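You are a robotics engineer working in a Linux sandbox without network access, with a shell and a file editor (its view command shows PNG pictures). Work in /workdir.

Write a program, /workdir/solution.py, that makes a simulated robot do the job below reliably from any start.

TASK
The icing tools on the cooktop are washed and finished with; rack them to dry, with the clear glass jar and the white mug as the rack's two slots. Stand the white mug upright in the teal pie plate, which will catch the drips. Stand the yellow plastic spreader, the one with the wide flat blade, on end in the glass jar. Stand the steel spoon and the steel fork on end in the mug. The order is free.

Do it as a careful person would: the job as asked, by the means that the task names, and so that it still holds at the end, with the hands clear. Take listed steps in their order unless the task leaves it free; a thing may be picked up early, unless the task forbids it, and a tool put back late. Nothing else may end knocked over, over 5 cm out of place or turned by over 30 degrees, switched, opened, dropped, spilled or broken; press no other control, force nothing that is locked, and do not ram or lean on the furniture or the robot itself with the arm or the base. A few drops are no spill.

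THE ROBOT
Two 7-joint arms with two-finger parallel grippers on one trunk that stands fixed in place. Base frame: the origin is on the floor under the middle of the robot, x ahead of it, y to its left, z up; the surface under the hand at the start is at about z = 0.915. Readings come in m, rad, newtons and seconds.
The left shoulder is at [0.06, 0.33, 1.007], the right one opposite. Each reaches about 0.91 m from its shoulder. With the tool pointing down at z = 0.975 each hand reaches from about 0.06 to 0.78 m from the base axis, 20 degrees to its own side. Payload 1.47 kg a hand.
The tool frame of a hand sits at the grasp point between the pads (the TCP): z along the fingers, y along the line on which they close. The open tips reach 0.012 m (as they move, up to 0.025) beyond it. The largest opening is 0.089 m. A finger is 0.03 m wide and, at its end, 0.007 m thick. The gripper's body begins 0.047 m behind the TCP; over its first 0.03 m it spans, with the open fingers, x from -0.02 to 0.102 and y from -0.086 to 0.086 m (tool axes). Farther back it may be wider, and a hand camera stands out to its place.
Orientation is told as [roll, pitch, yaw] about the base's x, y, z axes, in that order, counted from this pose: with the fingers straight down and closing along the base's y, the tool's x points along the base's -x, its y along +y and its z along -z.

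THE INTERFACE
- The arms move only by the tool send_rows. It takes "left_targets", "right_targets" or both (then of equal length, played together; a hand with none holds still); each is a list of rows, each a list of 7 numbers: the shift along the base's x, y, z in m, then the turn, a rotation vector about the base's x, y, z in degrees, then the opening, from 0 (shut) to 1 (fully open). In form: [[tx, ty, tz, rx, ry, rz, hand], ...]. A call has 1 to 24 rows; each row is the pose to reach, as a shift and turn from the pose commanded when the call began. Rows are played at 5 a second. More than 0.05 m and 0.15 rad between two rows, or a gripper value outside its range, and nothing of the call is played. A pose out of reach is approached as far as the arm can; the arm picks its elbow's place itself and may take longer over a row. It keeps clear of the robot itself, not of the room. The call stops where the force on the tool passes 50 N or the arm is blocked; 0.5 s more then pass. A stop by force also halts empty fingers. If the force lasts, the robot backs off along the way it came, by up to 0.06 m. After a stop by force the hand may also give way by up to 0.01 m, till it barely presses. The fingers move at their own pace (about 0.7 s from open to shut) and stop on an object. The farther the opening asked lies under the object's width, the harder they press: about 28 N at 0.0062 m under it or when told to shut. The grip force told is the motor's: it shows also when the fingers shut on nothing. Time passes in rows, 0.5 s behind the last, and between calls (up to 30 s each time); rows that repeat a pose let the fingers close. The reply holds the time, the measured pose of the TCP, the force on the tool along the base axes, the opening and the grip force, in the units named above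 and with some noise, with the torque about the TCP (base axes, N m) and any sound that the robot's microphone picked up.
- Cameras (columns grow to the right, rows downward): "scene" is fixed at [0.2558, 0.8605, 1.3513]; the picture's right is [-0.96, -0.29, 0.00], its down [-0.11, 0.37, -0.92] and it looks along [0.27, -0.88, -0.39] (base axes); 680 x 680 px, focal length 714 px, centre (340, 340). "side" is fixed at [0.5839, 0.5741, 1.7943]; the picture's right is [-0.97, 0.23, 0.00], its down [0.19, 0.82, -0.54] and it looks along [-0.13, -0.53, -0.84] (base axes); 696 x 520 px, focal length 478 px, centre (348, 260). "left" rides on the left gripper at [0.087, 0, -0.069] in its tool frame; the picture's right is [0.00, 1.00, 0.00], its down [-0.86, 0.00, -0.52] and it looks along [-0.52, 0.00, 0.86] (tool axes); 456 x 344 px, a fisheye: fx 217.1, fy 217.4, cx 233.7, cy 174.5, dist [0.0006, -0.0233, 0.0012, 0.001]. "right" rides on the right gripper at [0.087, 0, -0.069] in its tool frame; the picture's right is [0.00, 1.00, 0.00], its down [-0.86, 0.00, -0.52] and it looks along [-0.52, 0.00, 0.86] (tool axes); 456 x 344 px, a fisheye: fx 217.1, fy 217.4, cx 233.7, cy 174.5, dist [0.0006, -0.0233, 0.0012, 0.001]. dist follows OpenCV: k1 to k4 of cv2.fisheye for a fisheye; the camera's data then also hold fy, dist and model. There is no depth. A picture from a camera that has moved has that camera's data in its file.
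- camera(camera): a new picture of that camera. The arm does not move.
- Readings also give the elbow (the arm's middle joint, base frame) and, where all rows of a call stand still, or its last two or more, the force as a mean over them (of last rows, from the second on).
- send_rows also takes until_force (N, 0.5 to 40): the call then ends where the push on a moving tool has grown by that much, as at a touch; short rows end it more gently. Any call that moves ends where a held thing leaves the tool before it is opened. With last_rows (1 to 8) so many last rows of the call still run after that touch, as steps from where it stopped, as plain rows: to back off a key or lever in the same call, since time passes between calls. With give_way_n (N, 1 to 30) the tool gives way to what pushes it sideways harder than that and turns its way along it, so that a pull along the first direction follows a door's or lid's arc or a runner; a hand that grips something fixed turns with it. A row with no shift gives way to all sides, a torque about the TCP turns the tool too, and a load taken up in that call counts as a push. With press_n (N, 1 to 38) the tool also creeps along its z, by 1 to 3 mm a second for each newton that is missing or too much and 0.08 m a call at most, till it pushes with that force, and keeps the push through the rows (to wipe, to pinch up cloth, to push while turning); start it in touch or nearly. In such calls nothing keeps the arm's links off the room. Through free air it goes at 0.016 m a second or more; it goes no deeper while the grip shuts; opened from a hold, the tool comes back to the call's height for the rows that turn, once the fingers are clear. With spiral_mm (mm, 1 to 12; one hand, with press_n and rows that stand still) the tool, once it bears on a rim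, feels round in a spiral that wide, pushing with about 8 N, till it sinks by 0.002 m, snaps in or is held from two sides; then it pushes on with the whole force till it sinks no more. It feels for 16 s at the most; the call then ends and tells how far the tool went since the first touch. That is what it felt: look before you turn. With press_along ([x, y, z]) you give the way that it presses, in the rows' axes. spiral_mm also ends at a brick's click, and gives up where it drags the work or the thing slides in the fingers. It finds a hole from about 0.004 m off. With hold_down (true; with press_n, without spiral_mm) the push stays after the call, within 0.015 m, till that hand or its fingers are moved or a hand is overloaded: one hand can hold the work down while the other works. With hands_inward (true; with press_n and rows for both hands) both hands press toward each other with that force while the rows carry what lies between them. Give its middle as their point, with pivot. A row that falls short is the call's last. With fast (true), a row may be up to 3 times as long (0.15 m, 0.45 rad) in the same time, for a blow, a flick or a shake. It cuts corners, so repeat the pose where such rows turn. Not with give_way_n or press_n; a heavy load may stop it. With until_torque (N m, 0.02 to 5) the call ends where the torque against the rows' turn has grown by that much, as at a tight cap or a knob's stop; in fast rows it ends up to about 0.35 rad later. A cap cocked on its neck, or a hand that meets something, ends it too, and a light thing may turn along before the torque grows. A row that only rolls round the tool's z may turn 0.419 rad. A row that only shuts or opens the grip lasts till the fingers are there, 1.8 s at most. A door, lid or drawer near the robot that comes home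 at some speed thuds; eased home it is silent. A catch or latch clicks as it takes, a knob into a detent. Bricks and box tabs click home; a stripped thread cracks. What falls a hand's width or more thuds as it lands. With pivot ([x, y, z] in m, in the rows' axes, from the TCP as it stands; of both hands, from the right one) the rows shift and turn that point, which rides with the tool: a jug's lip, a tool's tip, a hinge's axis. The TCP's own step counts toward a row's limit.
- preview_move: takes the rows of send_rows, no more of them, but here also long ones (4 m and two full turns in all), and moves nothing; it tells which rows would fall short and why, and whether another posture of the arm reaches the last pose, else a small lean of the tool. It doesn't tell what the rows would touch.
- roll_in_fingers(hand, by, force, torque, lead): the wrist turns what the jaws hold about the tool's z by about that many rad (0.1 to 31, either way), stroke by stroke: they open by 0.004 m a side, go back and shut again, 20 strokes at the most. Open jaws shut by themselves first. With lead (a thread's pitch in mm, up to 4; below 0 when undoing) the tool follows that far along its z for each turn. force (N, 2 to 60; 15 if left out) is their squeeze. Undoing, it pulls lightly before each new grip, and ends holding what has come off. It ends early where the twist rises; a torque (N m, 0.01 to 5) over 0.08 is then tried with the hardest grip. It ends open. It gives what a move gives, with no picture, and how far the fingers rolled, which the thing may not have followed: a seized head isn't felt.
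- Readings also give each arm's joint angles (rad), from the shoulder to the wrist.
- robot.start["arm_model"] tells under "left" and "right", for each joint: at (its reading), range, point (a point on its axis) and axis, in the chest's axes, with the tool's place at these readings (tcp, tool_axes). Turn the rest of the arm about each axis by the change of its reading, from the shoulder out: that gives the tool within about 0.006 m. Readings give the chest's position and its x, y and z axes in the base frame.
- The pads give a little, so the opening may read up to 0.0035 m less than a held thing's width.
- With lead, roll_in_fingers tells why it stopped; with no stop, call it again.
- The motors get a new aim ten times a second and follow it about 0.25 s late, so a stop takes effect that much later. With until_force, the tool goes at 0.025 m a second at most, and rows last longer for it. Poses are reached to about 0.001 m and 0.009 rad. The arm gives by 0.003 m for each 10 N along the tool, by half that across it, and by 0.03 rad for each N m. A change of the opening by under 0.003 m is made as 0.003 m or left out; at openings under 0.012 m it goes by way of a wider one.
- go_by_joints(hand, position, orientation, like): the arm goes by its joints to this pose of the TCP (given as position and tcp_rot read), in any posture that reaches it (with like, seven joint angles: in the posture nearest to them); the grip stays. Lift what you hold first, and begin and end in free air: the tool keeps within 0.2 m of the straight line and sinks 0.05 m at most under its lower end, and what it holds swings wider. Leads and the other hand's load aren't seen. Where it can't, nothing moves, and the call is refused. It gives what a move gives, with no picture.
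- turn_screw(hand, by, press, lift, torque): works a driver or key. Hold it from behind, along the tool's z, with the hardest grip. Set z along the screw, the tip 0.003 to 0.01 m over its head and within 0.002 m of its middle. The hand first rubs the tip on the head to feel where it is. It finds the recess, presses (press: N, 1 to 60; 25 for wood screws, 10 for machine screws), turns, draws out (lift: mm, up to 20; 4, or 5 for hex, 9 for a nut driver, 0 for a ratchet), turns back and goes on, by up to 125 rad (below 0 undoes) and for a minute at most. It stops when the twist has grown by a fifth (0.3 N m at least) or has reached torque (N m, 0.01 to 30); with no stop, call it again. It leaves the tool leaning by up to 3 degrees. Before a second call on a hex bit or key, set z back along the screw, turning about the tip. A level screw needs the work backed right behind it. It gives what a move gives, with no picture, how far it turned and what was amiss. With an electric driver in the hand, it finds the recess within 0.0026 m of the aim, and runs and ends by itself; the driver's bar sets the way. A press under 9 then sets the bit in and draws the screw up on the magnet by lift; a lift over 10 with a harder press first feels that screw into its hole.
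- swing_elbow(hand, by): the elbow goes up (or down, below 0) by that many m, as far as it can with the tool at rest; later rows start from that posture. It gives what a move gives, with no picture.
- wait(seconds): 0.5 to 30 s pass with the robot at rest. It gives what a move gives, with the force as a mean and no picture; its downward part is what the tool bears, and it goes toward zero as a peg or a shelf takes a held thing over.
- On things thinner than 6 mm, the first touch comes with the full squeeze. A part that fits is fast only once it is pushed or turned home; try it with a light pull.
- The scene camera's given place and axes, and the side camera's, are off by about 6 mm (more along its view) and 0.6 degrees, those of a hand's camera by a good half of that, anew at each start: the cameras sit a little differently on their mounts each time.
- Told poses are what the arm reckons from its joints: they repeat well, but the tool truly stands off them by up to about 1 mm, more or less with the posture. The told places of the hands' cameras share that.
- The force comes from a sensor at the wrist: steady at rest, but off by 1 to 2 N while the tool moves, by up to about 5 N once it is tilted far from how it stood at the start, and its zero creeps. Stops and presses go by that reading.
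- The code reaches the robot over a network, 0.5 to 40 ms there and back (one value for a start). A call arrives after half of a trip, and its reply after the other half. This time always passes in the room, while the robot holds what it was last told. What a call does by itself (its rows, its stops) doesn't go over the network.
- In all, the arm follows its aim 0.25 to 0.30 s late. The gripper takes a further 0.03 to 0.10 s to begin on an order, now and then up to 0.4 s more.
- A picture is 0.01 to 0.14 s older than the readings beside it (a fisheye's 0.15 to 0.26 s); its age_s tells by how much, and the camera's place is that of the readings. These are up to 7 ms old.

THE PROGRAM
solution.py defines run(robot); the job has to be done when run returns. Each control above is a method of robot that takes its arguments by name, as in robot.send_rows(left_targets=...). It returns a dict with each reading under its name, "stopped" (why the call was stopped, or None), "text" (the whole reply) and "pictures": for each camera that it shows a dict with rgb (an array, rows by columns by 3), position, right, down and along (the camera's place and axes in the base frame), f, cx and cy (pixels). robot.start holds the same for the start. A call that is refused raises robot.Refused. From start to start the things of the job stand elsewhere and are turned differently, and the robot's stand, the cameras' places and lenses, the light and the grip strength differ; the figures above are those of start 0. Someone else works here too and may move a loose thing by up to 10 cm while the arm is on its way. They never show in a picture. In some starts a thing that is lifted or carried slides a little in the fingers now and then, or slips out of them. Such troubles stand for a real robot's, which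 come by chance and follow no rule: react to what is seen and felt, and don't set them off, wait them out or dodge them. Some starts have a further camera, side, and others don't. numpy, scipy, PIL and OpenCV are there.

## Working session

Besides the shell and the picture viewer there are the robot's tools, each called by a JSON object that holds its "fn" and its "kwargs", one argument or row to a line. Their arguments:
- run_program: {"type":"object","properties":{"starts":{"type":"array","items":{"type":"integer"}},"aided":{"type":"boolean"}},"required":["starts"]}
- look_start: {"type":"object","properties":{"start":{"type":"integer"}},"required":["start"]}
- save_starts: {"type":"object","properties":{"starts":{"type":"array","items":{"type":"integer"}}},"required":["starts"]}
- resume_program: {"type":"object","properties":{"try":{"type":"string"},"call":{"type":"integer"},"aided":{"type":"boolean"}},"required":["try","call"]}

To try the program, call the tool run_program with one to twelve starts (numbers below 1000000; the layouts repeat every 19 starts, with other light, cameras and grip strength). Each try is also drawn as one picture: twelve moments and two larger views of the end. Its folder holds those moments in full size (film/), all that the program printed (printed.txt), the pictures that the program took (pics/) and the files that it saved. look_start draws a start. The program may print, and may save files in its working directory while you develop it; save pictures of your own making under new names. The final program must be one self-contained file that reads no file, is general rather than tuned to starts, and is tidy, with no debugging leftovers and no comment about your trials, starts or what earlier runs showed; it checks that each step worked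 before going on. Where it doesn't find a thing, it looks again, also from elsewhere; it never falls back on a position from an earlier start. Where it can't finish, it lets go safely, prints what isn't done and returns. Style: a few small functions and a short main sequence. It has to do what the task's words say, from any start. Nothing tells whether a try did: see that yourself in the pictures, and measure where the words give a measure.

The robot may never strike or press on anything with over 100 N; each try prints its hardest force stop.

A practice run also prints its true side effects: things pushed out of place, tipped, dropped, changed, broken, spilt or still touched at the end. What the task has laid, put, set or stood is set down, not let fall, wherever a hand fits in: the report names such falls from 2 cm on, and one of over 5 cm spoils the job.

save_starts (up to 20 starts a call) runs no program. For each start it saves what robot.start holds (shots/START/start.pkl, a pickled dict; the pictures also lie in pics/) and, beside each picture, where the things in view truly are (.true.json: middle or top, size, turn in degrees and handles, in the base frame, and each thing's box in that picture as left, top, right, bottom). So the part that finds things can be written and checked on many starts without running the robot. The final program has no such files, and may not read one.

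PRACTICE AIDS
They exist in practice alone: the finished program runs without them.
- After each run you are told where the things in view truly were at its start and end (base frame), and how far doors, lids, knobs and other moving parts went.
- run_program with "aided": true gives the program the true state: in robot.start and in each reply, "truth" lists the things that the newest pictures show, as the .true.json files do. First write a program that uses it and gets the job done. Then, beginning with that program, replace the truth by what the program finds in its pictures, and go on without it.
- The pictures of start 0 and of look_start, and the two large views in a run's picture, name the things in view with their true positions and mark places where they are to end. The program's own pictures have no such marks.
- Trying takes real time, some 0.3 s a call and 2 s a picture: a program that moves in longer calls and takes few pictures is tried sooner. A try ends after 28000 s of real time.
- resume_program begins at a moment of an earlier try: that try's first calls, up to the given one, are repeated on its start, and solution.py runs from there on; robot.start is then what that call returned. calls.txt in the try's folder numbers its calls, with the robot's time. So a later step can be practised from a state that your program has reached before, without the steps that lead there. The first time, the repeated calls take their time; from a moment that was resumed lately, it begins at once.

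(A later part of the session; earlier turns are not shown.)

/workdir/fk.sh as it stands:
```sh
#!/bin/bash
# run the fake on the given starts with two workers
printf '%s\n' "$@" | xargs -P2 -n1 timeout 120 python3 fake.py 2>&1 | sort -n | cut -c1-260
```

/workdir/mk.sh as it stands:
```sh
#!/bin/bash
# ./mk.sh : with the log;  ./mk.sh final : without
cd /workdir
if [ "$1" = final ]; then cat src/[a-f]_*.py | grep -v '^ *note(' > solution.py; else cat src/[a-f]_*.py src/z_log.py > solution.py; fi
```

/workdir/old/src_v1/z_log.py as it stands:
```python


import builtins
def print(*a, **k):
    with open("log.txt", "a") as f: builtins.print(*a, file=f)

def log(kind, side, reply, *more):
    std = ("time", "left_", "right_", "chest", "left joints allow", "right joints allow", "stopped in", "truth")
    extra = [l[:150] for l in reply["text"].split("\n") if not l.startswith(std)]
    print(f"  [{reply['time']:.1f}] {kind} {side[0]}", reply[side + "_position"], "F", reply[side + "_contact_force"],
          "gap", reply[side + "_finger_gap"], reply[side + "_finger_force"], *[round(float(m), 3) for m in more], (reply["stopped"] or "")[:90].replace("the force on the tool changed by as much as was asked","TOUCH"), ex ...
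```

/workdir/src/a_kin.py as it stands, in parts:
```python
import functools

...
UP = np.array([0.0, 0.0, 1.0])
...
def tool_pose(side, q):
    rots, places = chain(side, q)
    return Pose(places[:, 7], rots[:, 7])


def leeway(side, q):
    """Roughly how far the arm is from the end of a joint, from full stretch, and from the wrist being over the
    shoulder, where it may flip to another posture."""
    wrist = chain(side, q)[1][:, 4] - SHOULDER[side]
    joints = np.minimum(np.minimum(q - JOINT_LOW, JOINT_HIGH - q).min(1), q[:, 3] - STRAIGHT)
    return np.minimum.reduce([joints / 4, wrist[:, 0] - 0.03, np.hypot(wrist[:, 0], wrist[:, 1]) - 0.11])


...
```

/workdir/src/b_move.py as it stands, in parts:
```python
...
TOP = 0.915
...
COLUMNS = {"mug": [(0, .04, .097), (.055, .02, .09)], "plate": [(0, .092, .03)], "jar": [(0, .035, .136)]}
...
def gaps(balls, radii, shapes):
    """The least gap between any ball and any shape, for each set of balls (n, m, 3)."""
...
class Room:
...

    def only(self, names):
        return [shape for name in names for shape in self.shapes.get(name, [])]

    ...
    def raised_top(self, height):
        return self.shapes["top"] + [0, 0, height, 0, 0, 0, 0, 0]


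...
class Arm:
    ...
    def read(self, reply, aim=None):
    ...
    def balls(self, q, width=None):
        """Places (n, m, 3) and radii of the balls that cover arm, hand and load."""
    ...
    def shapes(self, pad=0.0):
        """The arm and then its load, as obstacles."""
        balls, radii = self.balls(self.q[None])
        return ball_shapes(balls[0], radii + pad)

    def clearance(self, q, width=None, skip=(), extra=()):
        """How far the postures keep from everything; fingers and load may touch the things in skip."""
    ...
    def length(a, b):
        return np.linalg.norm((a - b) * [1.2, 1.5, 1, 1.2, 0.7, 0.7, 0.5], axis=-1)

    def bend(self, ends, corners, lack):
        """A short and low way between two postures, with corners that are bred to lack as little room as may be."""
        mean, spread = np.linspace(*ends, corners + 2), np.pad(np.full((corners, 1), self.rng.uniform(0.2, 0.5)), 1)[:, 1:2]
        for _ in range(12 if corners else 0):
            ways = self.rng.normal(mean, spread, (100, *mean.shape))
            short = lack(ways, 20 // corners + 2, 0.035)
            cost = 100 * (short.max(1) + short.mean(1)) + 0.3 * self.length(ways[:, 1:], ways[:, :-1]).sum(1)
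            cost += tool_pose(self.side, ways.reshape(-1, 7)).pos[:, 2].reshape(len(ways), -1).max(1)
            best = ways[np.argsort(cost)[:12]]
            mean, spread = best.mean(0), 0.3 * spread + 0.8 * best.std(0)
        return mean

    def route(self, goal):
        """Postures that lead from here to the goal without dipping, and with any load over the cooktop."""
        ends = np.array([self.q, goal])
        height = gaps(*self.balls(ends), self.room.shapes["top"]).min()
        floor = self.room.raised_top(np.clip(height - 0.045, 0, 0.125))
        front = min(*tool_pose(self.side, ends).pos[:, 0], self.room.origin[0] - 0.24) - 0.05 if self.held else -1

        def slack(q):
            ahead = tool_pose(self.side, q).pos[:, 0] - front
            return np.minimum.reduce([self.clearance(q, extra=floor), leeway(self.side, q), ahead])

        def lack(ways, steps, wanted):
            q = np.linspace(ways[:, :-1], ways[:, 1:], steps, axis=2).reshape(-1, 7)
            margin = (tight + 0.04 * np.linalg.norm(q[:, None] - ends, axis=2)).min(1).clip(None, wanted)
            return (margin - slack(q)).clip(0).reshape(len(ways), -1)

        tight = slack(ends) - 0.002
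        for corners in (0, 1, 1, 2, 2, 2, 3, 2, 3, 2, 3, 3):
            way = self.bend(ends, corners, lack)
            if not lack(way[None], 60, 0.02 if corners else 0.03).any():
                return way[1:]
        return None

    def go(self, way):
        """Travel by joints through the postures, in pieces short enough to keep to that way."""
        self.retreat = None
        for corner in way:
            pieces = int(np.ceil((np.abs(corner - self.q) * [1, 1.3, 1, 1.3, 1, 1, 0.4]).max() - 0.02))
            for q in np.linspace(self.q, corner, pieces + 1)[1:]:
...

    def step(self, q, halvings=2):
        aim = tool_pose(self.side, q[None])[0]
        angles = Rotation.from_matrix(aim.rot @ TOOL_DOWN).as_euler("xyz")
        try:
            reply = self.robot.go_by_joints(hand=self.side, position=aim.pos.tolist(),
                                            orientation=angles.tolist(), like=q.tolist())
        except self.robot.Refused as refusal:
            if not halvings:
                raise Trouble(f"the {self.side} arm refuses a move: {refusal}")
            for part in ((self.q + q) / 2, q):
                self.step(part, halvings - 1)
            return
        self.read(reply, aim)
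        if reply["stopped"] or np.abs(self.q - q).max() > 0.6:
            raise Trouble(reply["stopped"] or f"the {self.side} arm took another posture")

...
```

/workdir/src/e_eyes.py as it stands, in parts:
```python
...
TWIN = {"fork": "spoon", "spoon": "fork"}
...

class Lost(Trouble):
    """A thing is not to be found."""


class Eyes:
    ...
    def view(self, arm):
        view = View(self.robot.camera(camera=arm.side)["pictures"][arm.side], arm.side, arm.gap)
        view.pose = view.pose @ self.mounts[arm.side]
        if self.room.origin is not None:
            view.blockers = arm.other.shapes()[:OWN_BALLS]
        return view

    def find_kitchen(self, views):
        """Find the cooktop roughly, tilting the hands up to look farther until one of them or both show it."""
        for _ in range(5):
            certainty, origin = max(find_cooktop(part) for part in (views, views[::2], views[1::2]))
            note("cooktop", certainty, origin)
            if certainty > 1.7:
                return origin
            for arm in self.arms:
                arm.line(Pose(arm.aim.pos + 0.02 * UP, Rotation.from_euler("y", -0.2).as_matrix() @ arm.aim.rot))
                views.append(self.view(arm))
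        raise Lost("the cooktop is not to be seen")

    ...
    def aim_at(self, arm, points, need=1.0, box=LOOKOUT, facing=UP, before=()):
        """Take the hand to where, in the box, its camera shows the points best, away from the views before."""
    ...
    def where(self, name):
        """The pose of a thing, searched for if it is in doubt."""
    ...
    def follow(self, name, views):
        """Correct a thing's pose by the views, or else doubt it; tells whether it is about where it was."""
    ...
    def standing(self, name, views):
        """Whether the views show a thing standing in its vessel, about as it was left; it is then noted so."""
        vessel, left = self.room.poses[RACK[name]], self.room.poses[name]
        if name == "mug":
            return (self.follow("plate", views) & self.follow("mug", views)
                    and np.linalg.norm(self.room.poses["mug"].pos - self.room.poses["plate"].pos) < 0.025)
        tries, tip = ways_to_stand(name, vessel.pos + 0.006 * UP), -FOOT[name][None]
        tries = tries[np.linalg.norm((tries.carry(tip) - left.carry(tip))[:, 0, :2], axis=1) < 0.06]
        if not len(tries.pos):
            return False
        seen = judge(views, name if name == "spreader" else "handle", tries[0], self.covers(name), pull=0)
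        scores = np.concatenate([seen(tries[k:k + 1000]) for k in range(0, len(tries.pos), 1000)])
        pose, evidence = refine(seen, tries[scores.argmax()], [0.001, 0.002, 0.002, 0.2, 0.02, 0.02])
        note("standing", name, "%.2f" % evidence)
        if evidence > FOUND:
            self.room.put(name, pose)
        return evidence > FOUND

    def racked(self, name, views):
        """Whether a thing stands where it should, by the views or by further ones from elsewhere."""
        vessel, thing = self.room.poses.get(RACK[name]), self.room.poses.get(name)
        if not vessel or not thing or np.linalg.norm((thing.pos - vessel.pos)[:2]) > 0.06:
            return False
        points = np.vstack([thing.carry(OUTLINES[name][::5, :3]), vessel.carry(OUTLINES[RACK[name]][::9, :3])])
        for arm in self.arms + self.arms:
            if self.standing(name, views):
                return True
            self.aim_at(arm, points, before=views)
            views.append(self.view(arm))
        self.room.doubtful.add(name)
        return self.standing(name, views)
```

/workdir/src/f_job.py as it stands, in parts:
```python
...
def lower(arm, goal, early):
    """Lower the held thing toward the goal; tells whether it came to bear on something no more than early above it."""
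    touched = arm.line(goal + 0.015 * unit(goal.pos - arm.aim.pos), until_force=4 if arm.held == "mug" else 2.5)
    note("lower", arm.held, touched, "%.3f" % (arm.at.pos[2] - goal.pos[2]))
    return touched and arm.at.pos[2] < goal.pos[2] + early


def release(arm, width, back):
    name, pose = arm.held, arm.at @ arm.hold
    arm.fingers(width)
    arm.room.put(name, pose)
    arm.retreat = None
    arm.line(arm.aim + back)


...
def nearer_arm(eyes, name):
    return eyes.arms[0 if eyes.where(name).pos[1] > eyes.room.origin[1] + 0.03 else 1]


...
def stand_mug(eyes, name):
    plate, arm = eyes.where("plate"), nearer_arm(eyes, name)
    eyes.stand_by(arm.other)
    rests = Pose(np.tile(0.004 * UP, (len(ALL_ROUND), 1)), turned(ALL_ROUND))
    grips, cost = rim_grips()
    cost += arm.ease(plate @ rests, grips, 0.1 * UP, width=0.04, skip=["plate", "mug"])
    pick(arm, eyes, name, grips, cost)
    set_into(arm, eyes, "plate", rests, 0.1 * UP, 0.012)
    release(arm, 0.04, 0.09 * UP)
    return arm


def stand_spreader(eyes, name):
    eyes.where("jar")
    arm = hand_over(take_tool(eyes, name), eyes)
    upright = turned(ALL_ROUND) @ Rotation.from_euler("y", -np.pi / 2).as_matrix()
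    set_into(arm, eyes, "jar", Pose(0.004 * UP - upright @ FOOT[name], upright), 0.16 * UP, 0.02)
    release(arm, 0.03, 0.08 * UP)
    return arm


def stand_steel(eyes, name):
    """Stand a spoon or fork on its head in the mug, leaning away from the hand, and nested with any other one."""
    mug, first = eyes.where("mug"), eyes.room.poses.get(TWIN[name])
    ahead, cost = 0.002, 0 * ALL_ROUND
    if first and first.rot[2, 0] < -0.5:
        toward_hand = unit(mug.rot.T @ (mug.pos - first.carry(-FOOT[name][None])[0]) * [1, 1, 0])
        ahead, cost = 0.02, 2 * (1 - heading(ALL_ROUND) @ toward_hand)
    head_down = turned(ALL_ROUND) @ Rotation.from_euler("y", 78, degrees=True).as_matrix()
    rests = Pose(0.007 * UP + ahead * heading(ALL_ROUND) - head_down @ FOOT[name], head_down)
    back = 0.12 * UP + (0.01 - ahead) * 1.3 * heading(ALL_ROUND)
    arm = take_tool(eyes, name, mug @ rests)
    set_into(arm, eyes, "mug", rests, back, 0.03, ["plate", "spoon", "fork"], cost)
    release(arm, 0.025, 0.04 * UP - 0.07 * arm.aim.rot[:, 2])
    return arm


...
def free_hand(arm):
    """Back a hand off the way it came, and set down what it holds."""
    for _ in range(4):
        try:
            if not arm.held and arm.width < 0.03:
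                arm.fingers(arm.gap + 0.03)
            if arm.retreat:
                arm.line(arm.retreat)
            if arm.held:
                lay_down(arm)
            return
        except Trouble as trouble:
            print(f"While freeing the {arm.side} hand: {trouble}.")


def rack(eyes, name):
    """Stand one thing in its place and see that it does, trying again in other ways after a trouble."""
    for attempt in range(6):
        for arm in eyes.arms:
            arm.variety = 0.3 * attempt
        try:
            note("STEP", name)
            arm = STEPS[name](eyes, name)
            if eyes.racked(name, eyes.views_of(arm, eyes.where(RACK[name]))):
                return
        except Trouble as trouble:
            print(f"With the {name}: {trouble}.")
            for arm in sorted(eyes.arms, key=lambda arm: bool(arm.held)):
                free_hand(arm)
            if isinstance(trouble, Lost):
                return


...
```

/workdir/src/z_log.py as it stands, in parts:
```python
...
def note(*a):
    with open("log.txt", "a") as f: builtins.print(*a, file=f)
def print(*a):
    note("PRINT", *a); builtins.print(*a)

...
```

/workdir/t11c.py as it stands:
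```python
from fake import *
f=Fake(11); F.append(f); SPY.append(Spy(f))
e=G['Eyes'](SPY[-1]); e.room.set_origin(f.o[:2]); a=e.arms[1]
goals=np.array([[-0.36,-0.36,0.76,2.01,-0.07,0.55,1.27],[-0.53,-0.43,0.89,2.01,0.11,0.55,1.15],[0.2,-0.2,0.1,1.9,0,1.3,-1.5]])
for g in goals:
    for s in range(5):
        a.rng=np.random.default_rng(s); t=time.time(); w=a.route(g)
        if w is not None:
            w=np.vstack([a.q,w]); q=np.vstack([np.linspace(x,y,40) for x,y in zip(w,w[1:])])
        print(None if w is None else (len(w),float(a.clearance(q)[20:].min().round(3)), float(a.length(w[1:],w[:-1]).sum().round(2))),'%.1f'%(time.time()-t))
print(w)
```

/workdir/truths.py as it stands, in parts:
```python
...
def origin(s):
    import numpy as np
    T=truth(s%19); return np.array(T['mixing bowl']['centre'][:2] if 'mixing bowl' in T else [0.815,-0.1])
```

```bash
cd /workdir && python3 - <<'E'
p='src/b_move.py'; s=open(p).read()
old=s[s.index("    def bend"):s.index("    def step(self")]
new='''    def bend(self, ends, corners, lack):
        """A short and low way between two postures, with corners that are bred to leave the most room."""
        mean, spread = np.linspace(*ends, corners + 2), np.zeros((corners + 2, 7))
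        spread[1:-1] = self.rng.uniform(0.2, 0.6)
        for _ in range(14 if corners else 0):
            ways = self.rng.normal(mean, spread, (120, *mean.shape))
            short = lack(ways, 18 // corners + 2, 0.035)
            cost = 100 * (short.max(1) + short.mean(1)) + 0.3 * self.length(ways[:, 1:], ways[:, :-1]).sum(1)
            cost += tool_pose(self.side, ways.reshape(-1, 7)).pos[:, 2].reshape(len(ways), -1).max(1)
            best = ways[np.argsort(cost)[:14]]
            mean, spread = best.mean(0), 0.3 * spread + 0.8 * best.std(0)
        return mean

    def route(self, goal):
        """Postures that lead from here to the goal without dipping, and with any load over the cooktop."""
        ends = np.array([self.q, goal])
        height = gaps(*self.balls(ends), self.room.shapes["top"]).min()
        floor = self.room.raised_top(np.clip(height - 0.045, 0, 0.125))
        front = min(*tool_pose(self.side, ends).pos[:, 0], self.room.origin[0] - 0.24) - 0.05 if self.held else -1

        def slack(q):
            return np.minimum(self.clearance(q, extra=floor), tool_pose(self.side, q).pos[:, 0] - front)

        def lack(ways, steps, wanted):
            q = np.linspace(ways[:, :-1], ways[:, 1:], steps, axis=2).reshape(-1, 7)
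            margin = (tight + 0.04 * np.linalg.norm(q[:, None] - ends, axis=2)).min(1).clip(None, wanted)
            corners = wanted - leeway(self.side, ways[:, 1:-1].reshape(-1, 7))
            return np.hstack([(margin - slack(q)).reshape(len(ways), -1), corners.reshape(len(ways), -1)]).clip(0)

        tight = slack(ends) - 0.002
        for corners in (0, 1, 1, 2, 2, 2, 3, 2, 3, 2, 3, 3):
            way = self.bend(ends, corners, lack)
            if not lack(way[None], 60, 0.02 if corners else 0.03).any():
                return way[1:]
        return None

    def go(self, way):
        """Travel by joints through the postures, in pieces short enough to keep to that way."""
        self.retreat = None
        for corner in way:
            pieces = int(np.ceil((np.abs(corner - self.q) * [1, 1.3, 1, 1.3, 1, 1, 0.4]).max() - 0.02))
            stops = np.linspace(self.q, corner, pieces + 1)[1:]
            for q in stops[leeway(self.side, stops) > 0.015]:
                self.step(q)

'''
s=s.replace(old,new)
open(p,'w').write(s)
E
python3 t11c.py 2>&1 | head -60
```

```text
(4, 0.059, 4.78) 1.7
(3, 0.04, 5.27) 0.6
(4, 0.049, 4.13) 2.1
(4, 0.044, 5.32) 1.5
(4, 0.049, 4.99) 3.6
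(4, 0.048, 4.54) 1.6
(3, 0.042, 5.09) 0.6
(4, 0.041, 4.7) 1.5
(4, 0.048, 4.92) 2.0
(4, 0.047, 4.57) 1.6
(4, 0.063, 5.79) 1.5
(4, 0.038, 5.32) 2.4
(4, 0.049, 5.08) 2.2
(4, 0.052, 5.78) 2.6
(4, 0.057, 5.65) 2.0
[[-1.         -0.564      -0.01        2.007      -0.005       1.698
   2.133     ]
 [-2.01847803 -1.09682674  0.27410749  1.45560535 -0.47268921  2.7215095
   1.36919491]
 [-0.34537458 -0.55786062  0.63756346  1.77445153  0.16983227  2.26267102
  -0.51026867]
 [ 0.2        -0.2         0.1         1.9         0.          1.3
  -1.5       ]]
```

```bash
cd /workdir && python3 - <<'E'
p='src/e_eyes.py'; s=open(p).read()
s=s.replace('''class Lost(Trouble):
    """A thing is not to be found."""''','''class DeadEnd(Trouble):
    """A trouble that trying again does not cure."""''').replace("raise Lost(","raise DeadEnd(")
s=s.replace('''            return (self.follow("plate", views) & self.follow("mug", views)
                    and np.linalg.norm(self.room.poses["mug"].pos - self.room.poses["plate"].pos) < 0.025)
''','''            return self.follow("plate", views) & self.follow("mug", views) and self.room.mug_in_plate()
''')
s=s.replace('''            self.aim_at(arm, points, before=views)
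            views.append(self.view(arm))
        self.room.doubtful''','''            with contextlib.suppress(Trouble):
                self.aim_at(arm, points, before=views)
                views.append(self.view(arm))
        self.room.doubtful''')
open(p,'w').write(s)
p='src/a_kin.py'; s=open(p).read()
s=s.replace("import functools","import contextlib\nimport functools")
open(p,'w').write(s)
p='src/b_move.py'; s=open(p).read()
s=s.replace('''    def only(self, names):''','''    def mug_in_plate(self):
        return np.linalg.norm(self.poses["mug"].pos - self.poses["plate"].pos) < 0.025

    def only(self, names):''')
open(p,'w').write(s)
p='src/f_job.py'; s=open(p).read()
s=s.replace('''    plate, arm = eyes.where("plate"), nearer_arm(eyes, name)
    eyes.stand_by''','''    plate, arm = eyes.where("plate"), nearer_arm(eyes, name)
    if eyes.room.mug_in_plate():
        return arm
    eyes.stand_by''')
s=s.replace('''    eyes.where("jar")
    arm = hand_over''','''    arm = hand_over''')
s=s.replace('''    mug, first = eyes.where("mug"), eyes.room.poses.get(TWIN[name])
''','''    if not eyes.room.mug_in_plate():
        raise DeadEnd("the mug is not in the plate")
    mug, first = eyes.where("mug"), eyes.room.poses.get(TWIN[name])
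''')
s=s.replace('''            print(f"While freeing the {arm.side} hand: {trouble}.")
''','''            print(f"While freeing the {arm.side} hand: {trouble}.")
    with contextlib.suppress(Trouble):
        if arm.held and lower(arm, arm.aim + (TOP - arm.aim.pos[2]) * UP, 1):
            release(arm, arm.gap + 0.025, 0.12 * UP)
''')
s=s.replace('''            note("STEP", name)
''','''            note("STEP", name)
            for vessel in COLUMNS:  # nothing is carried while one of these may stand anywhere
                eyes.where(vessel)
''').replace("isinstance(trouble, Lost)","isinstance(trouble, DeadEnd)")
open(p,'w').write(s)
E
grep -n Lost src/*; time ./fk.sh $(seq 0 18) | grep -v '^ ' | head -30
```

```text
0 None  sim 192 cpu 13 lifts 5 minclear 0.005 high 1.23 1.24 1.15 1.13 []
1 None  sim 196 cpu 15 lifts 5 minclear 0.015 high 1.29 1.20 1.15 1.13 []
2 None  sim 230 cpu 15 lifts 7 minclear 0.010 high 1.19 1.20 1.15 1.13 []
3 None  sim 189 cpu 14 lifts 5 minclear 0.013 high 1.21 1.19 1.15 1.13 []
4 None  sim 192 cpu 11 lifts 5 minclear 0.015 high 1.21 1.20 1.15 1.13 []
5 None  sim 206 cpu 11 lifts 5 minclear 0.015 high 1.16 1.23 1.17 1.13 []
6 None  sim 224 cpu 16 lifts 6 minclear 0.015 high 1.21 1.21 1.15 1.27 []
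7 None  sim 195 cpu 11 lifts 5 minclear 0.015 high 1.18 1.19 1.16 1.13 []
8 None  sim 196 cpu 11 lifts 5 minclear 0.015 high 1.15 1.23 1.16 1.13 []
9 None  sim 195 cpu 12 lifts 5 minclear 0.015 high 1.16 1.35 1.15 1.13 []
10 None  sim 199 cpu 12 lifts 5 minclear 0.015 high 1.27 1.19 1.15 1.13 []
11 None  sim 219 cpu 18 lifts 6 minclear 0.013 high 1.19 1.22 1.15 1.13 []
12 None  sim 194 cpu 12 lifts 5 minclear 0.015 high 1.16 1.19 1.14 1.13 []
13 None  sim 192 cpu 13 lifts 5 minclear 0.015 high 1.21 1.29 1.15 1.13 []
14 None  sim 204 cpu 13 lifts 5 minclear 0.015 high 1.16 1.19 1.15 1.13 []
15 None  sim 197 cpu 13 lifts 5 minclear 0.015 high 1.26 1.24 1.14 1.13 []
16 None  sim 227 cpu 14 lifts 6 minclear 0.015 high 1.30 1.41 1.16 1.13 []
17 None  sim 189 cpu 12 lifts 5 minclear 0.015 high 1.22 1.21 1.15 1.13 []
18 None  sim 227 cpu 16 lifts 6 minclear 0.015 high 1.28 1.19 1.16 1.13 []
real	2m15.446s
user	4m11.909s
sys	0m2.267s
```

```bash
cd /workdir && ./mk.sh && python3 -c "import ast;ast.parse(open('solution.py').read())"
```

```text
(no output)
```

{"fn": "run_program", "kwargs": {
  "starts": [8,18,30,10,13,14,15,16],
  "aided": true
}}

```text
start 8: the program ran to its end; ended at 191 s after 126 calls; force stops 0; side effects: none; picture: runs/011_start8/film.png
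truly, at the start (base frame, m): mug middle [0.431, -0.347, 0.962], turned 116.0 degrees; pie plate middle [0.46, 0.005, 0.93], turned -90.0 degrees; plastic spreader middle [0.5, 0.17, 0.923], turned 0.0 degrees; cream jar top [0.432, -0.181, 0.919], turned 18.0 degrees; spoon middle [0.704, 0.06, 0.924], turned -125.0 degrees; mug range top [0.439, -0.363, 0.922], turned 116.0 degrees; fork middle [0.575, 0.284, 0.926], turned -6.0 degrees; glass jar middle [0.432, -0.181, 0.982], turned 18.0 degrees; silver mixer whisk middle [0.665, -0.15, 1.076], turned to -0.0 degrees (shut 0.0, open 360.0); mixing bowl middle [0.665, -0.15, 1.026], turned -90.0 degrees; silver mixer head middle [0.73, -0.15, 1.258], turned to -0.0 degrees (shut 0.0, open 50.0); silver mixer speed dial middle [0.77, -0.075, 1.26], turned to 0.0 degrees (shut 0.0, open 120.0)
truly, at the end (base frame, m): mug middle [0.448, -0.004, 0.966], turned -136.0 degrees; pie plate middle [0.46, 0.005, 0.93], turned -90.0 degrees; plastic spreader middle [0.428, -0.181, 1.009], turned -19.0 degrees; cream jar top [0.43, -0.178, 0.919], turned 19.0 degrees; spoon middle [0.466, -0.01, 1.02], turned 90.0 degrees; mug range top [0.461, 0.008, 0.926], turned -136.0 degrees; fork middle [0.471, -0.017, 1.007], turned 110.0 degrees; glass jar middle [0.43, -0.178, 0.982], turned 19.0 degrees; silver mixer whisk middle [0.665, -0.15, 1.076], turned to -0.0 degrees (shut 0.0, open 360.0); mixing bowl middle [0.665, -0.15, 1.026], turned -90.0 degrees; silver mixer speed dial middle [0.77, -0.075, 1.26], turned to 0.0 degrees (shut 0.0, open 120.0); silver mixer head middle [0.73, -0.15, 1.258], turned to -0.0 degrees (shut 0.0, open 50.0); stand mixer middle [0.72, -0.15, 1.052], turned -90.0 degrees
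truly, parts that move: silver mixer whisk turns from 0 (shut) to 360 (open) degrees: -0 at the start, -0 to -0 on the way, -0 at the end; silver mixer head turns from 0 (shut) to 50 (open) degrees: -0 at the start, -0 to -0 on the way, -0 at the end; silver mixer speed dial turns from 0 (shut) to 120 (open) degrees: 0 at the start, 0 to 0 on the way, 0 at the end; front left burner knob turns from 0 (shut) to 270 (open) degrees: 0 at the start, 0 to 0 on the way, 0 at the end; back left burner knob turns from 0 (shut) to 270 (open) degrees: 0 at the start, 0 to 0 on the way, 0 at the end; oven dial turns from 0 (shut) to 280 (open) degrees: 0 at the start, 0 to 0 on the way, 0 at the end; back right burner knob turns from 0 (shut) to 270 (open) degrees: 0 at the start, 0 to 0 on the way, 0 at the end; front right burner knob turns from 0 (shut) to 270 (open) degrees: 0 at the start, 0 to 0 on the way, 0 at the end

start 18: the program ran to its end; ended at 226 s after 142 calls; force stops 0; side effects: none; picture: runs/011_start18/film.png
truly, at the start (base frame, m): mug middle [0.498, -0.393, 0.962], turned -46.0 degrees; pie plate middle [0.51, -0.045, 0.93], turned -90.0 degrees; plastic spreader middle [0.762, -0.009, 0.923], turned 163.0 degrees; cream jar top [0.487, -0.2, 0.919], turned 48.0 degrees; spoon middle [0.759, 0.193, 0.924], turned -74.0 degrees; mug range top [0.486, -0.38, 0.922], turned -46.0 degrees; fork middle [0.527, 0.285, 0.926], turned -11.0 degrees; glass jar middle [0.487, -0.2, 0.982], turned 48.0 degrees; silver mixer whisk middle [0.715, -0.2, 1.076], turned to -0.0 degrees (shut 0.0, open 360.0); mixing bowl middle [0.715, -0.2, 1.026], turned -90.0 degrees; silver mixer head middle [0.78, -0.2, 1.258], turned to -0.0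 degrees (shut 0.0, open 50.0)
truly, at the end (base frame, m): mug middle [0.518, -0.032, 0.966], turned 35.0 degrees; pie plate middle [0.51, -0.045, 0.93], turned -90.0 degrees; plastic spreader middle [0.488, -0.201, 1.009], turned 179.0 degrees; cream jar top [0.487, -0.2, 0.919], turned 47.0 degrees; spoon middle [0.531, -0.038, 1.008], turned 155.0 degrees; mug range top [0.503, -0.042, 0.926], turned 35.0 degrees; fork middle [0.528, -0.051, 1.007], turned 166.0 degrees; glass jar middle [0.487, -0.2, 0.982], turned 47.0 degrees; silver mixer whisk middle [0.715, -0.2, 1.076], turned to -0.0 degrees (shut 0.0, open 360.0); mixing bowl middle [0.715, -0.2, 1.026], turned -90.0 degrees; silver mixer head middle [0.78, -0.2, 1.258], turned to -0.0 degrees (shut 0.0, open 50.0); silver mixer speed dial middle [0.82, -0.125, 1.26], turned to 0.0 degrees (shut 0.0, open 120.0)
truly, parts that move: silver mixer whisk turns from 0 (shut) to 360 (open) degrees: -0 at the start, -0 to -0 on the way, -0 at the end; silver mixer head turns from 0 (shut) to 50 (open) degrees: -0 at the start, -0 to -0 on the way, -0 at the end; silver mixer speed dial turns from 0 (shut) to 120 (open) degrees: 0 at the start, 0 to 0 on the way, 0 at the end; front left burner knob turns from 0 (shut) to 270 (open) degrees: 0 at the start, 0 to 0 on the way, 0 at the end; back left burner knob turns from 0 (shut) to 270 (open) degrees: 0 at the start, 0 to 0 on the way, 0 at the end; back right burner knob turns from 0 (shut) to 270 (open) degrees: 0 at the start, 0 to 0 on the way, 0 at the end; front right burner knob turns from 0 (shut) to 270 (open) degrees: 0 at the start, 0 to 0 on the way, 0 at the end; oven dial turns from 0 (shut) to 280 (open) degrees: 0 at the start, 0 to 0 on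 the way, 0 at the end

start 30: the program ran to its end; ended at 257 s after 166 calls; force stops 0; side effects: none; picture: runs/011_start30/film.png
truly, at the start (base frame, m): mug middle [0.625, -0.242, 0.962], turned 119.0 degrees; pie plate middle [0.61, 0.055, 0.93], turned -90.0 degrees; plastic spreader middle [0.65, 0.22, 0.923], turned 0.0 degrees; cream jar top [0.643, -0.098, 0.919], turned -16.0 degrees; spoon middle [0.851, 0.162, 0.924], turned 174.0 degrees; mug range top [0.634, -0.258, 0.922], turned 119.0 degrees; fork middle [0.885, 0.323, 0.926], turned 34.0 degrees; freezer door middle [0.347, -0.881, 1.421], turned to 0.0 degrees (shut 0.0, open 100.0); glass jar middle [0.643, -0.098, 0.982], turned -16.0 degrees
truly, at the end (base frame, m): mug middle [0.604, 0.074, 0.966], turned 105.0 degrees; pie plate middle [0.61, 0.055, 0.93], turned -90.0 degrees; plastic spreader middle [0.642, -0.099, 1.009], turned 137.0 degrees; cream jar top [0.644, -0.099, 0.919], turned -15.0 degrees; spoon middle [0.616, 0.029, 1.004], turned 104.0 degrees; mug range top [0.609, 0.056, 0.926], turned 105.0 degrees; fork middle [0.61, 0.03, 1.007], turned 92.0 degrees; glass jar middle [0.644, -0.099, 0.982], turned -15.0 degrees; silver mixer whisk middle [0.815, -0.1, 1.076], turned to -0.0 degrees (shut 0.0, open 360.0); mixing bowl middle [0.815, -0.1, 1.026], turned -90.0 degrees; silver mixer head middle [0.88, -0.1, 1.258], turned to -0.0 degrees (shut 0.0, open 50.0)
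truly, parts that move: freezer door turns from 0 (shut) to 100 (open) degrees: 0 at the start, 0 to 0 on the way, 0 at the end; silver mixer whisk turns from 0 (shut) to 360 (open) degrees: -0 at the start, -0 to -0 on the way, -0 at the end; silver mixer head turns from 0 (shut) to 50 (open) degrees: -0 at the start, -0 to -0 on the way, -0 at the end; silver mixer speed dial turns from 0 (shut) to 120 (open) degrees: 0 at the start, 0 to 0 on the way, 0 at the end; front right burner knob turns from 0 (shut) to 270 (open) degrees: 0 at the start, 0 to 0 on the way, 0 at the end; back right burner knob turns from 0 (shut) to 270 (open) degrees: 0 at the start, 0 to 0 on the way, 0 at the end; oven door turns from 0 (shut) to 88 (open) degrees: -0 at the start, -0 to -0 on the way, -0 at the end; front left burner knob turns from 0 (shut) to 270 (open) degrees: 0 at the start, 0 to 0 on the way, 0 at the end
With the spoon: the spoon slipped out.

start 10: the program ran to its end; ended at 206 s after 129 calls; force stops 0; side effects: none; picture: runs/011_start10/film.png
truly, at the start (base frame, m): mug middle [0.66, -0.344, 0.962], turned 57.0 degrees; pie plate middle [0.46, 0.005, 0.93], turned -90.0 degrees; plastic spreader middle [0.5, 0.17, 0.923], turned 0.0 degrees; cream jar top [0.487, -0.281, 0.919], turned 45.0 degrees; spoon middle [0.768, 0.144, 0.924], turned -63.0 degrees; mug range top [0.65, -0.359, 0.922], turned 57.0 degrees; fork middle [0.567, 0.286, 0.926], turned 162.0 degrees; glass jar middle [0.487, -0.281, 0.982], turned 45.0 degrees; silver mixer whisk middle [0.665, -0.15, 1.076], turned to -0.0 degrees (shut 0.0, open 360.0); mixing bowl middle [0.665, -0.15, 1.026], turned -90.0 degrees; silver mixer head middle [0.73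, -0.15, 1.258], turned to -0.0 degrees (shut 0.0, open 50.0); silver mixer speed dial middle [0.77, -0.075, 1.26], turned to 0.0 degrees (shut 0.0, open 120.0)
truly, at the end (base frame, m): mug middle [0.457, 0.02, 0.966], turned 98.0 degrees; pie plate middle [0.46, 0.005, 0.93], turned -90.0 degrees; plastic spreader middle [0.488, -0.281, 1.009], turned -133.0 degrees; cream jar top [0.487, -0.28, 0.919], turned 45.0 degrees; spoon middle [0.44, -0.018, 1.004], turned 45.0 degrees; mug range top [0.459, 0.002, 0.926], turned 98.0 degrees; fork middle [0.437, -0.012, 1.007], turned 33.0 degrees; glass jar middle [0.487, -0.28, 0.982], turned 45.0 degrees; silver mixer whisk middle [0.665, -0.15, 1.076], turned to -0.0 degrees (shut 0.0, open 360.0); mixing bowl middle [0.665, -0.15, 1.026], turned -90.0 degrees; silver mixer head middle [0.73, -0.15, 1.258], turned to -0.0 degrees (shut 0.0, open 50.0); silver mixer speed dial middle [0.77, -0.075, 1.26], turned to 0.0 degrees (shut 0.0, open 120.0); stand mixer middle [0.72, -0.15, 1.052], turned -90.0 degrees
truly, parts that move: silver mixer whisk turns from 0 (shut) to 360 (open) degrees: -0 at the start, -0 to -0 on the way, -0 at the end; silver mixer head turns from 0 (shut) to 50 (open) degrees: -0 at the start, -0 to -0 on the way, -0 at the end; silver mixer speed dial turns from 0 (shut) to 120 (open) degrees: 0 at the start, 0 to 0 on the way, 0 at the end; front left burner knob turns from 0 (shut) to 270 (open) degrees: 0 at the start, 0 to 0 on the way, 0 at the end; back left burner knob turns from 0 (shut) to 270 (open) degrees: 0 at the start, 0 to 0 on the way, 0 at the end; oven dial turns from 0 (shut) to 280 (open) degrees: 0 at the start, 0 to 0 on the way, 0 at the end; back right burner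 knob turns from 0 (shut) to 270 (open) degrees: 0 at the start, 0 to 0 on the way, 0 at the end; front right burner knob turns from 0 (shut) to 270 (open) degrees: 0 at the start, 0 to 0 on the way, 0 at the end

start 13: the program ran to its end; ended at 320 s after 191 calls; force stops 0; side effects: none; picture: runs/011_start13/film.png
truly, at the start (base frame, m): mug middle [0.552, -0.332, 0.962], turned -177.0 degrees; pie plate middle [0.46, 0.005, 0.93], turned -90.0 degrees; plastic spreader middle [0.55, 0.191, 0.923], turned -5.0 degrees; cream jar top [0.499, -0.165, 0.919], turned 106.0 degrees; spoon middle [0.819, 0.107, 0.924], turned -115.0 degrees; mug range top [0.57, -0.331, 0.922], turned -177.0 degrees; fork middle [0.481, 0.304, 0.926], turned 170.0 degrees; glass jar middle [0.499, -0.165, 0.982], turned 106.0 degrees; silver mixer whisk middle [0.665, -0.15, 1.076], turned to -0.0 degrees (shut 0.0, open 360.0); mixing bowl middle [0.665, -0.15, 1.026], turned -90.0 degrees; silver mixer head middle [0.73, -0.15, 1.258], turned to -0.0 degrees (shut 0.0, open 50.0); silver mixer speed dial middle [0.77, -0.075, 1.26], turned to 0.0 degrees (shut 0.0, open 120.0)
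truly, at the end (base frame, m): mug middle [0.442, -0.004, 0.966], turned -142.0 degrees; pie plate middle [0.46, 0.005, 0.93], turned -90.0 degrees; plastic spreader middle [0.492, 0.138, 0.956], turned -108.0 degrees; cream jar top [0.499, -0.165, 0.919], turned 106.0 degrees; spoon middle [0.469, 0.005, 1.014], turned 137.0 degrees; mug range top [0.456, 0.007, 0.926], turned -142.0 degrees; fork middle [0.482, -0.003, 1.008], turned 165.0 degrees; glass jar middle [0.499, -0.165, 0.982], turned 106.0 degrees; silver mixer whisk middle [0.665, -0.15, 1.076], turned to -0.0 degrees (shut 0.0, open 360.0); mixing bowl middle [0.665, -0.15, 1.026], turned -90.0 degrees; silver mixer head middle [0.73, -0.15, 1.258], turned to -0.0 degrees (shut 0.0, open 50.0)
truly, parts that move: silver mixer whisk turns from 0 (shut) to 360 (open) degrees: -0 at the start, -0 to -0 on the way, -0 at the end; silver mixer head turns from 0 (shut) to 50 (open) degrees: -0 at the start, -0 to -0 on the way, -0 at the end; silver mixer speed dial turns from 0 (shut) to 120 (open) degrees: 0 at the start, 0 to 0 on the way, 0 at the end; front left burner knob turns from 0 (shut) to 270 (open) degrees: 0 at the start, 0 to 0 on the way, 0 at the end; back left burner knob turns from 0 (shut) to 270 (open) degrees: 0 at the start, 0 to 0 on the way, 0 at the end; oven dial turns from 0 (shut) to 280 (open) degrees: 0 at the start, 0 to 0 on the way, 0 at the end; back right burner knob turns from 0 (shut) to 270 (open) degrees: 0 at the start, 0 to 0 on the way, 0 at the end; front right burner knob turns from 0 (shut) to 270 (open) degrees: 0 at the start, 0 to 0 on the way, 0 at the end
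With the spreader: the spreader slipped out.
With the spreader: the left arm took another posture.
While freeing the right hand: the right arm finds no clear way.
While freeing the right hand: the right arm finds no clear way.
While freeing the right hand: the right arm finds no clear way.
While freeing the right hand: the right arm finds no clear way.
With the spreader: the spreader is not to be found.
With the spreader: the spreader is not to be found.
Not done: the spreader is not seen standing in the jar.

start 14: the program ran to its end; ended at 202 s after 129 calls; force stops 0; side effects: none; picture: runs/011_start14/film.png
truly, at the start (base frame, m): mug middle [0.65, -0.363, 0.962], turned -171.0 degrees; pie plate middle [0.51, 0.005, 0.93], turned -90.0 degrees; plastic spreader middle [0.548, 0.194, 0.923], turned 155.0 degrees; cream jar top [0.495, -0.275, 0.919], turned 63.0 degrees; spoon middle [0.816, 0.224, 0.924], turned 63.0 degrees; mug range top [0.668, -0.36, 0.922], turned -171.0 degrees; fork middle [0.564, 0.305, 0.926], turned -175.0 degrees; glass jar middle [0.495, -0.275, 0.982], turned 63.0 degrees; silver mixer whisk middle [0.715, -0.15, 1.076], turned to -0.0 degrees (shut 0.0, open 360.0); mixing bowl middle [0.715, -0.15, 1.026], turned -90.0 degrees; silver mixer head middle [0.78, -0.15, 1.258], turned to -0.0 degrees (shut 0.0, open 50.0)
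truly, at the end (base frame, m): mug middle [0.505, -0.015, 0.966], turned -114.0 degrees; pie plate middle [0.51, 0.005, 0.93], turned -90.0 degrees; plastic spreader middle [0.494, -0.275, 1.009], turned 158.0 degrees; cream jar top [0.494, -0.275, 0.919], turned 64.0 degrees; spoon middle [0.525, 0.007, 1.02], turned -135.0 degrees; mug range top [0.512, 0.001, 0.926], turned -114.0 degrees; fork middle [0.538, 0.01, 1.008], turned -167.0 degrees; glass jar middle [0.494, -0.275, 0.982], turned 64.0 degrees; silver mixer whisk middle [0.715, -0.15, 1.076], turned to -0.0 degrees (shut 0.0, open 360.0); mixing bowl middle [0.715, -0.15, 1.026], turned -90.0 degrees; silver mixer head middle [0.78, -0.15, 1.258], turned to -0.0 degrees (shut 0.0, open 50.0); silver mixer speed dial middle [0.82, -0.075, 1.26], turned to 0.0 degrees (shut 0.0, open 120.0)
truly, parts that move: silver mixer whisk turns from 0 (shut) to 360 (open) degrees: -0 at the start, -0 to -0 on the way, -0 at the end; silver mixer head turns from 0 (shut) to 50 (open) degrees: -0 at the start, -0 to -0 on the way, -0 at the end; silver mixer speed dial turns from 0 (shut) to 120 (open) degrees: 0 at the start, 0 to 0 on the way, 0 at the end; front left burner knob turns from 0 (shut) to 270 (open) degrees: 0 at the start, 0 to 0 on the way, 0 at the end; back left burner knob turns from 0 (shut) to 270 (open) degrees: 0 at the start, 0 to 0 on the way, 0 at the end; front right burner knob turns from 0 (shut) to 270 (open) degrees: 0 at the start, 0 to 0 on the way, 0 at the end; back right burner knob turns from 0 (shut) to 270 (open) degrees: 0 at the start, 0 to 0 on the way, 0 at the end; oven door turns from 0 (shut) to 88 (open) degrees: -0 at the start, -0 to -0 on the way, -0 at the end

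start 15: the program ran to its end; ended at 199 s after 132 calls; force stops 0; side effects: none; picture: runs/011_start15/film.png
truly, at the start (base frame, m): mug middle [0.513, -0.297, 0.962], turned 99.0 degrees; pie plate middle [0.46, 0.055, 0.93], turned -90.0 degrees; plastic spreader middle [0.431, 0.235, 0.923], turned 5.0 degrees; cream jar top [0.441, -0.118, 0.919], turned 32.0 degrees; spoon middle [0.696, 0.119, 0.924], turned 35.0 degrees; mug range top [0.516, -0.315, 0.922], turned 99.0 degrees; fork middle [0.661, 0.389, 0.926], turned -165.0 degrees; glass jar middle [0.441, -0.118, 0.982], turned 32.0 degrees; silver mixer whisk middle [0.665, -0.1, 1.076], turned to -0.0 degrees (shut 0.0, open 360.0); mixing bowl middle [0.665, -0.1, 1.026], turned -90.0 degrees; silver mixer head middle [0.73, -0.1, 1.258], turned to -0.0 degrees (shut 0.0, open 50.0); silver mixer speed dial middle [0.77, -0.025, 1.26], turned to 0.0 degrees (shut 0.0, open 120.0); stand mixer middle [0.72, -0.1, 1.052], turned -90.0 degrees
truly, at the end (base frame, m): mug middle [0.449, 0.063, 0.966], turned 144.0 degrees; pie plate middle [0.46, 0.055, 0.93], turned -90.0 degrees; plastic spreader middle [0.441, -0.115, 1.009], turned 174.0 degrees; cream jar top [0.44, -0.118, 0.919], turned 32.0 degrees; spoon middle [0.447, 0.038, 1.008], turned 40.0 degrees; mug range top [0.463, 0.052, 0.926], turned 144.0 degrees; fork middle [0.442, 0.037, 1.007], turned 34.0 degrees; glass jar middle [0.44, -0.118, 0.982], turned 32.0 degrees; silver mixer whisk middle [0.665, -0.1, 1.076], turned to -0.0 degrees (shut 0.0, open 360.0); mixing bowl middle [0.665, -0.1, 1.026], turned -90.0 degrees; silver mixer head middle [0.73, -0.1, 1.258], turned to -0.0 degrees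 (shut 0.0, open 50.0); silver mixer speed dial middle [0.77, -0.025, 1.26], turned to 0.0 degrees (shut 0.0, open 120.0)
truly, parts that move: silver mixer whisk turns from 0 (shut) to 360 (open) degrees: -0 at the start, -0 to -0 on the way, -0 at the end; silver mixer head turns from 0 (shut) to 50 (open) degrees: -0 at the start, -0 to -0 on the way, -0 at the end; silver mixer speed dial turns from 0 (shut) to 120 (open) degrees: 0 at the start, 0 to 0 on the way, 0 at the end; front left burner knob turns from 0 (shut) to 270 (open) degrees: 0 at the start, 0 to 0 on the way, 0 at the end; back left burner knob turns from 0 (shut) to 270 (open) degrees: 0 at the start, 0 to 0 on the way, 0 at the end; back right burner knob turns from 0 (shut) to 270 (open) degrees: 0 at the start, 0 to 0 on the way, 0 at the end; front right burner knob turns from 0 (shut) to 270 (open) degrees: 0 at the start, 0 to 0 on the way, 0 at the end; oven door turns from 0 (shut) to 88 (open) degrees: -0 at the start, -0 to -0 on the way, -0 at the end

start 16: the program ran to its end; ended at 227 s after 143 calls; force stops 0; side effects: none; picture: runs/011_start16/film.png
truly, at the start (base frame, m): mug middle [0.684, -0.338, 0.962], turned 143.0 degrees; pie plate middle [0.46, 0.005, 0.93], turned -90.0 degrees; plastic spreader middle [0.436, 0.26, 0.923], turned 85.0 degrees; cream jar top [0.496, -0.167, 0.919], turned -136.0 degrees; spoon middle [0.701, 0.075, 0.924], turned -88.0 degrees; mug range top [0.698, -0.349, 0.922], turned 143.0 degrees; fork middle [0.728, 0.284, 0.926], turned -122.0 degrees; glass jar middle [0.496, -0.167, 0.982], turned -136.0 degrees; silver mixer whisk middle [0.665, -0.15, 1.076], turned to -0.0 degrees (shut 0.0, open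 360.0); mixing bowl middle [0.665, -0.15, 1.026], turned -90.0 degrees; silver mixer head middle [0.73, -0.15, 1.258], turned to -0.0 degrees (shut 0.0, open 50.0)
truly, at the end (base frame, m): mug middle [0.447, -0.004, 0.966], turned -161.0 degrees; pie plate middle [0.46, 0.005, 0.93], turned -90.0 degrees; plastic spreader middle [0.498, -0.165, 1.009], turned -130.0 degrees; cream jar top [0.497, -0.167, 0.919], turned -136.0 degrees; spoon middle [0.451, -0.023, 1.005], turned 72.0 degrees; mug range top [0.464, 0.002, 0.926], turned -161.0 degrees; fork middle [0.462, -0.024, 1.007], turned 85.0 degrees; glass jar middle [0.497, -0.167, 0.982], turned -136.0 degrees; silver mixer whisk middle [0.665, -0.15, 1.076], turned to -0.0 degrees (shut 0.0, open 360.0); mixing bowl middle [0.665, -0.15, 1.026], turned -90.0 degrees; silver mixer head middle [0.73, -0.15, 1.258], turned to -0.0 degrees (shut 0.0, open 50.0); silver mixer speed dial middle [0.77, -0.075, 1.26], turned to 0.0 degrees (shut 0.0, open 120.0); stand mixer middle [0.72, -0.15, 1.052], turned -90.0 degrees
truly, parts that move: silver mixer whisk turns from 0 (shut) to 360 (open) degrees: -0 at the start, -0 to -0 on the way, -0 at the end; silver mixer head turns from 0 (shut) to 50 (open) degrees: -0 at the start, -0 to -0 on the way, -0 at the end; silver mixer speed dial turns from 0 (shut) to 120 (open) degrees: 0 at the start, 0 to 0 on the way, 0 at the end; front left burner knob turns from 0 (shut) to 270 (open) degrees: 0 at the start, 0 to 0 on the way, 0 at the end; oven dial turns from 0 (shut) to 280 (open) degrees: 0 at the start, 0 to 0 on the way, 0 at the end; back left burner knob turns from 0 (shut) to 270 (open) degrees: 0 at the start, 0 to 0 on the way, 0 at the end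; back right burner knob turns from 0 (shut) to 270 (open) degrees: 0 at the start, 0 to 0 on the way, 0 at the end; front right burner knob turns from 0 (shut) to 270 (open) degrees: 0 at the start, 0 to 0 on the way, 0 at the end
```

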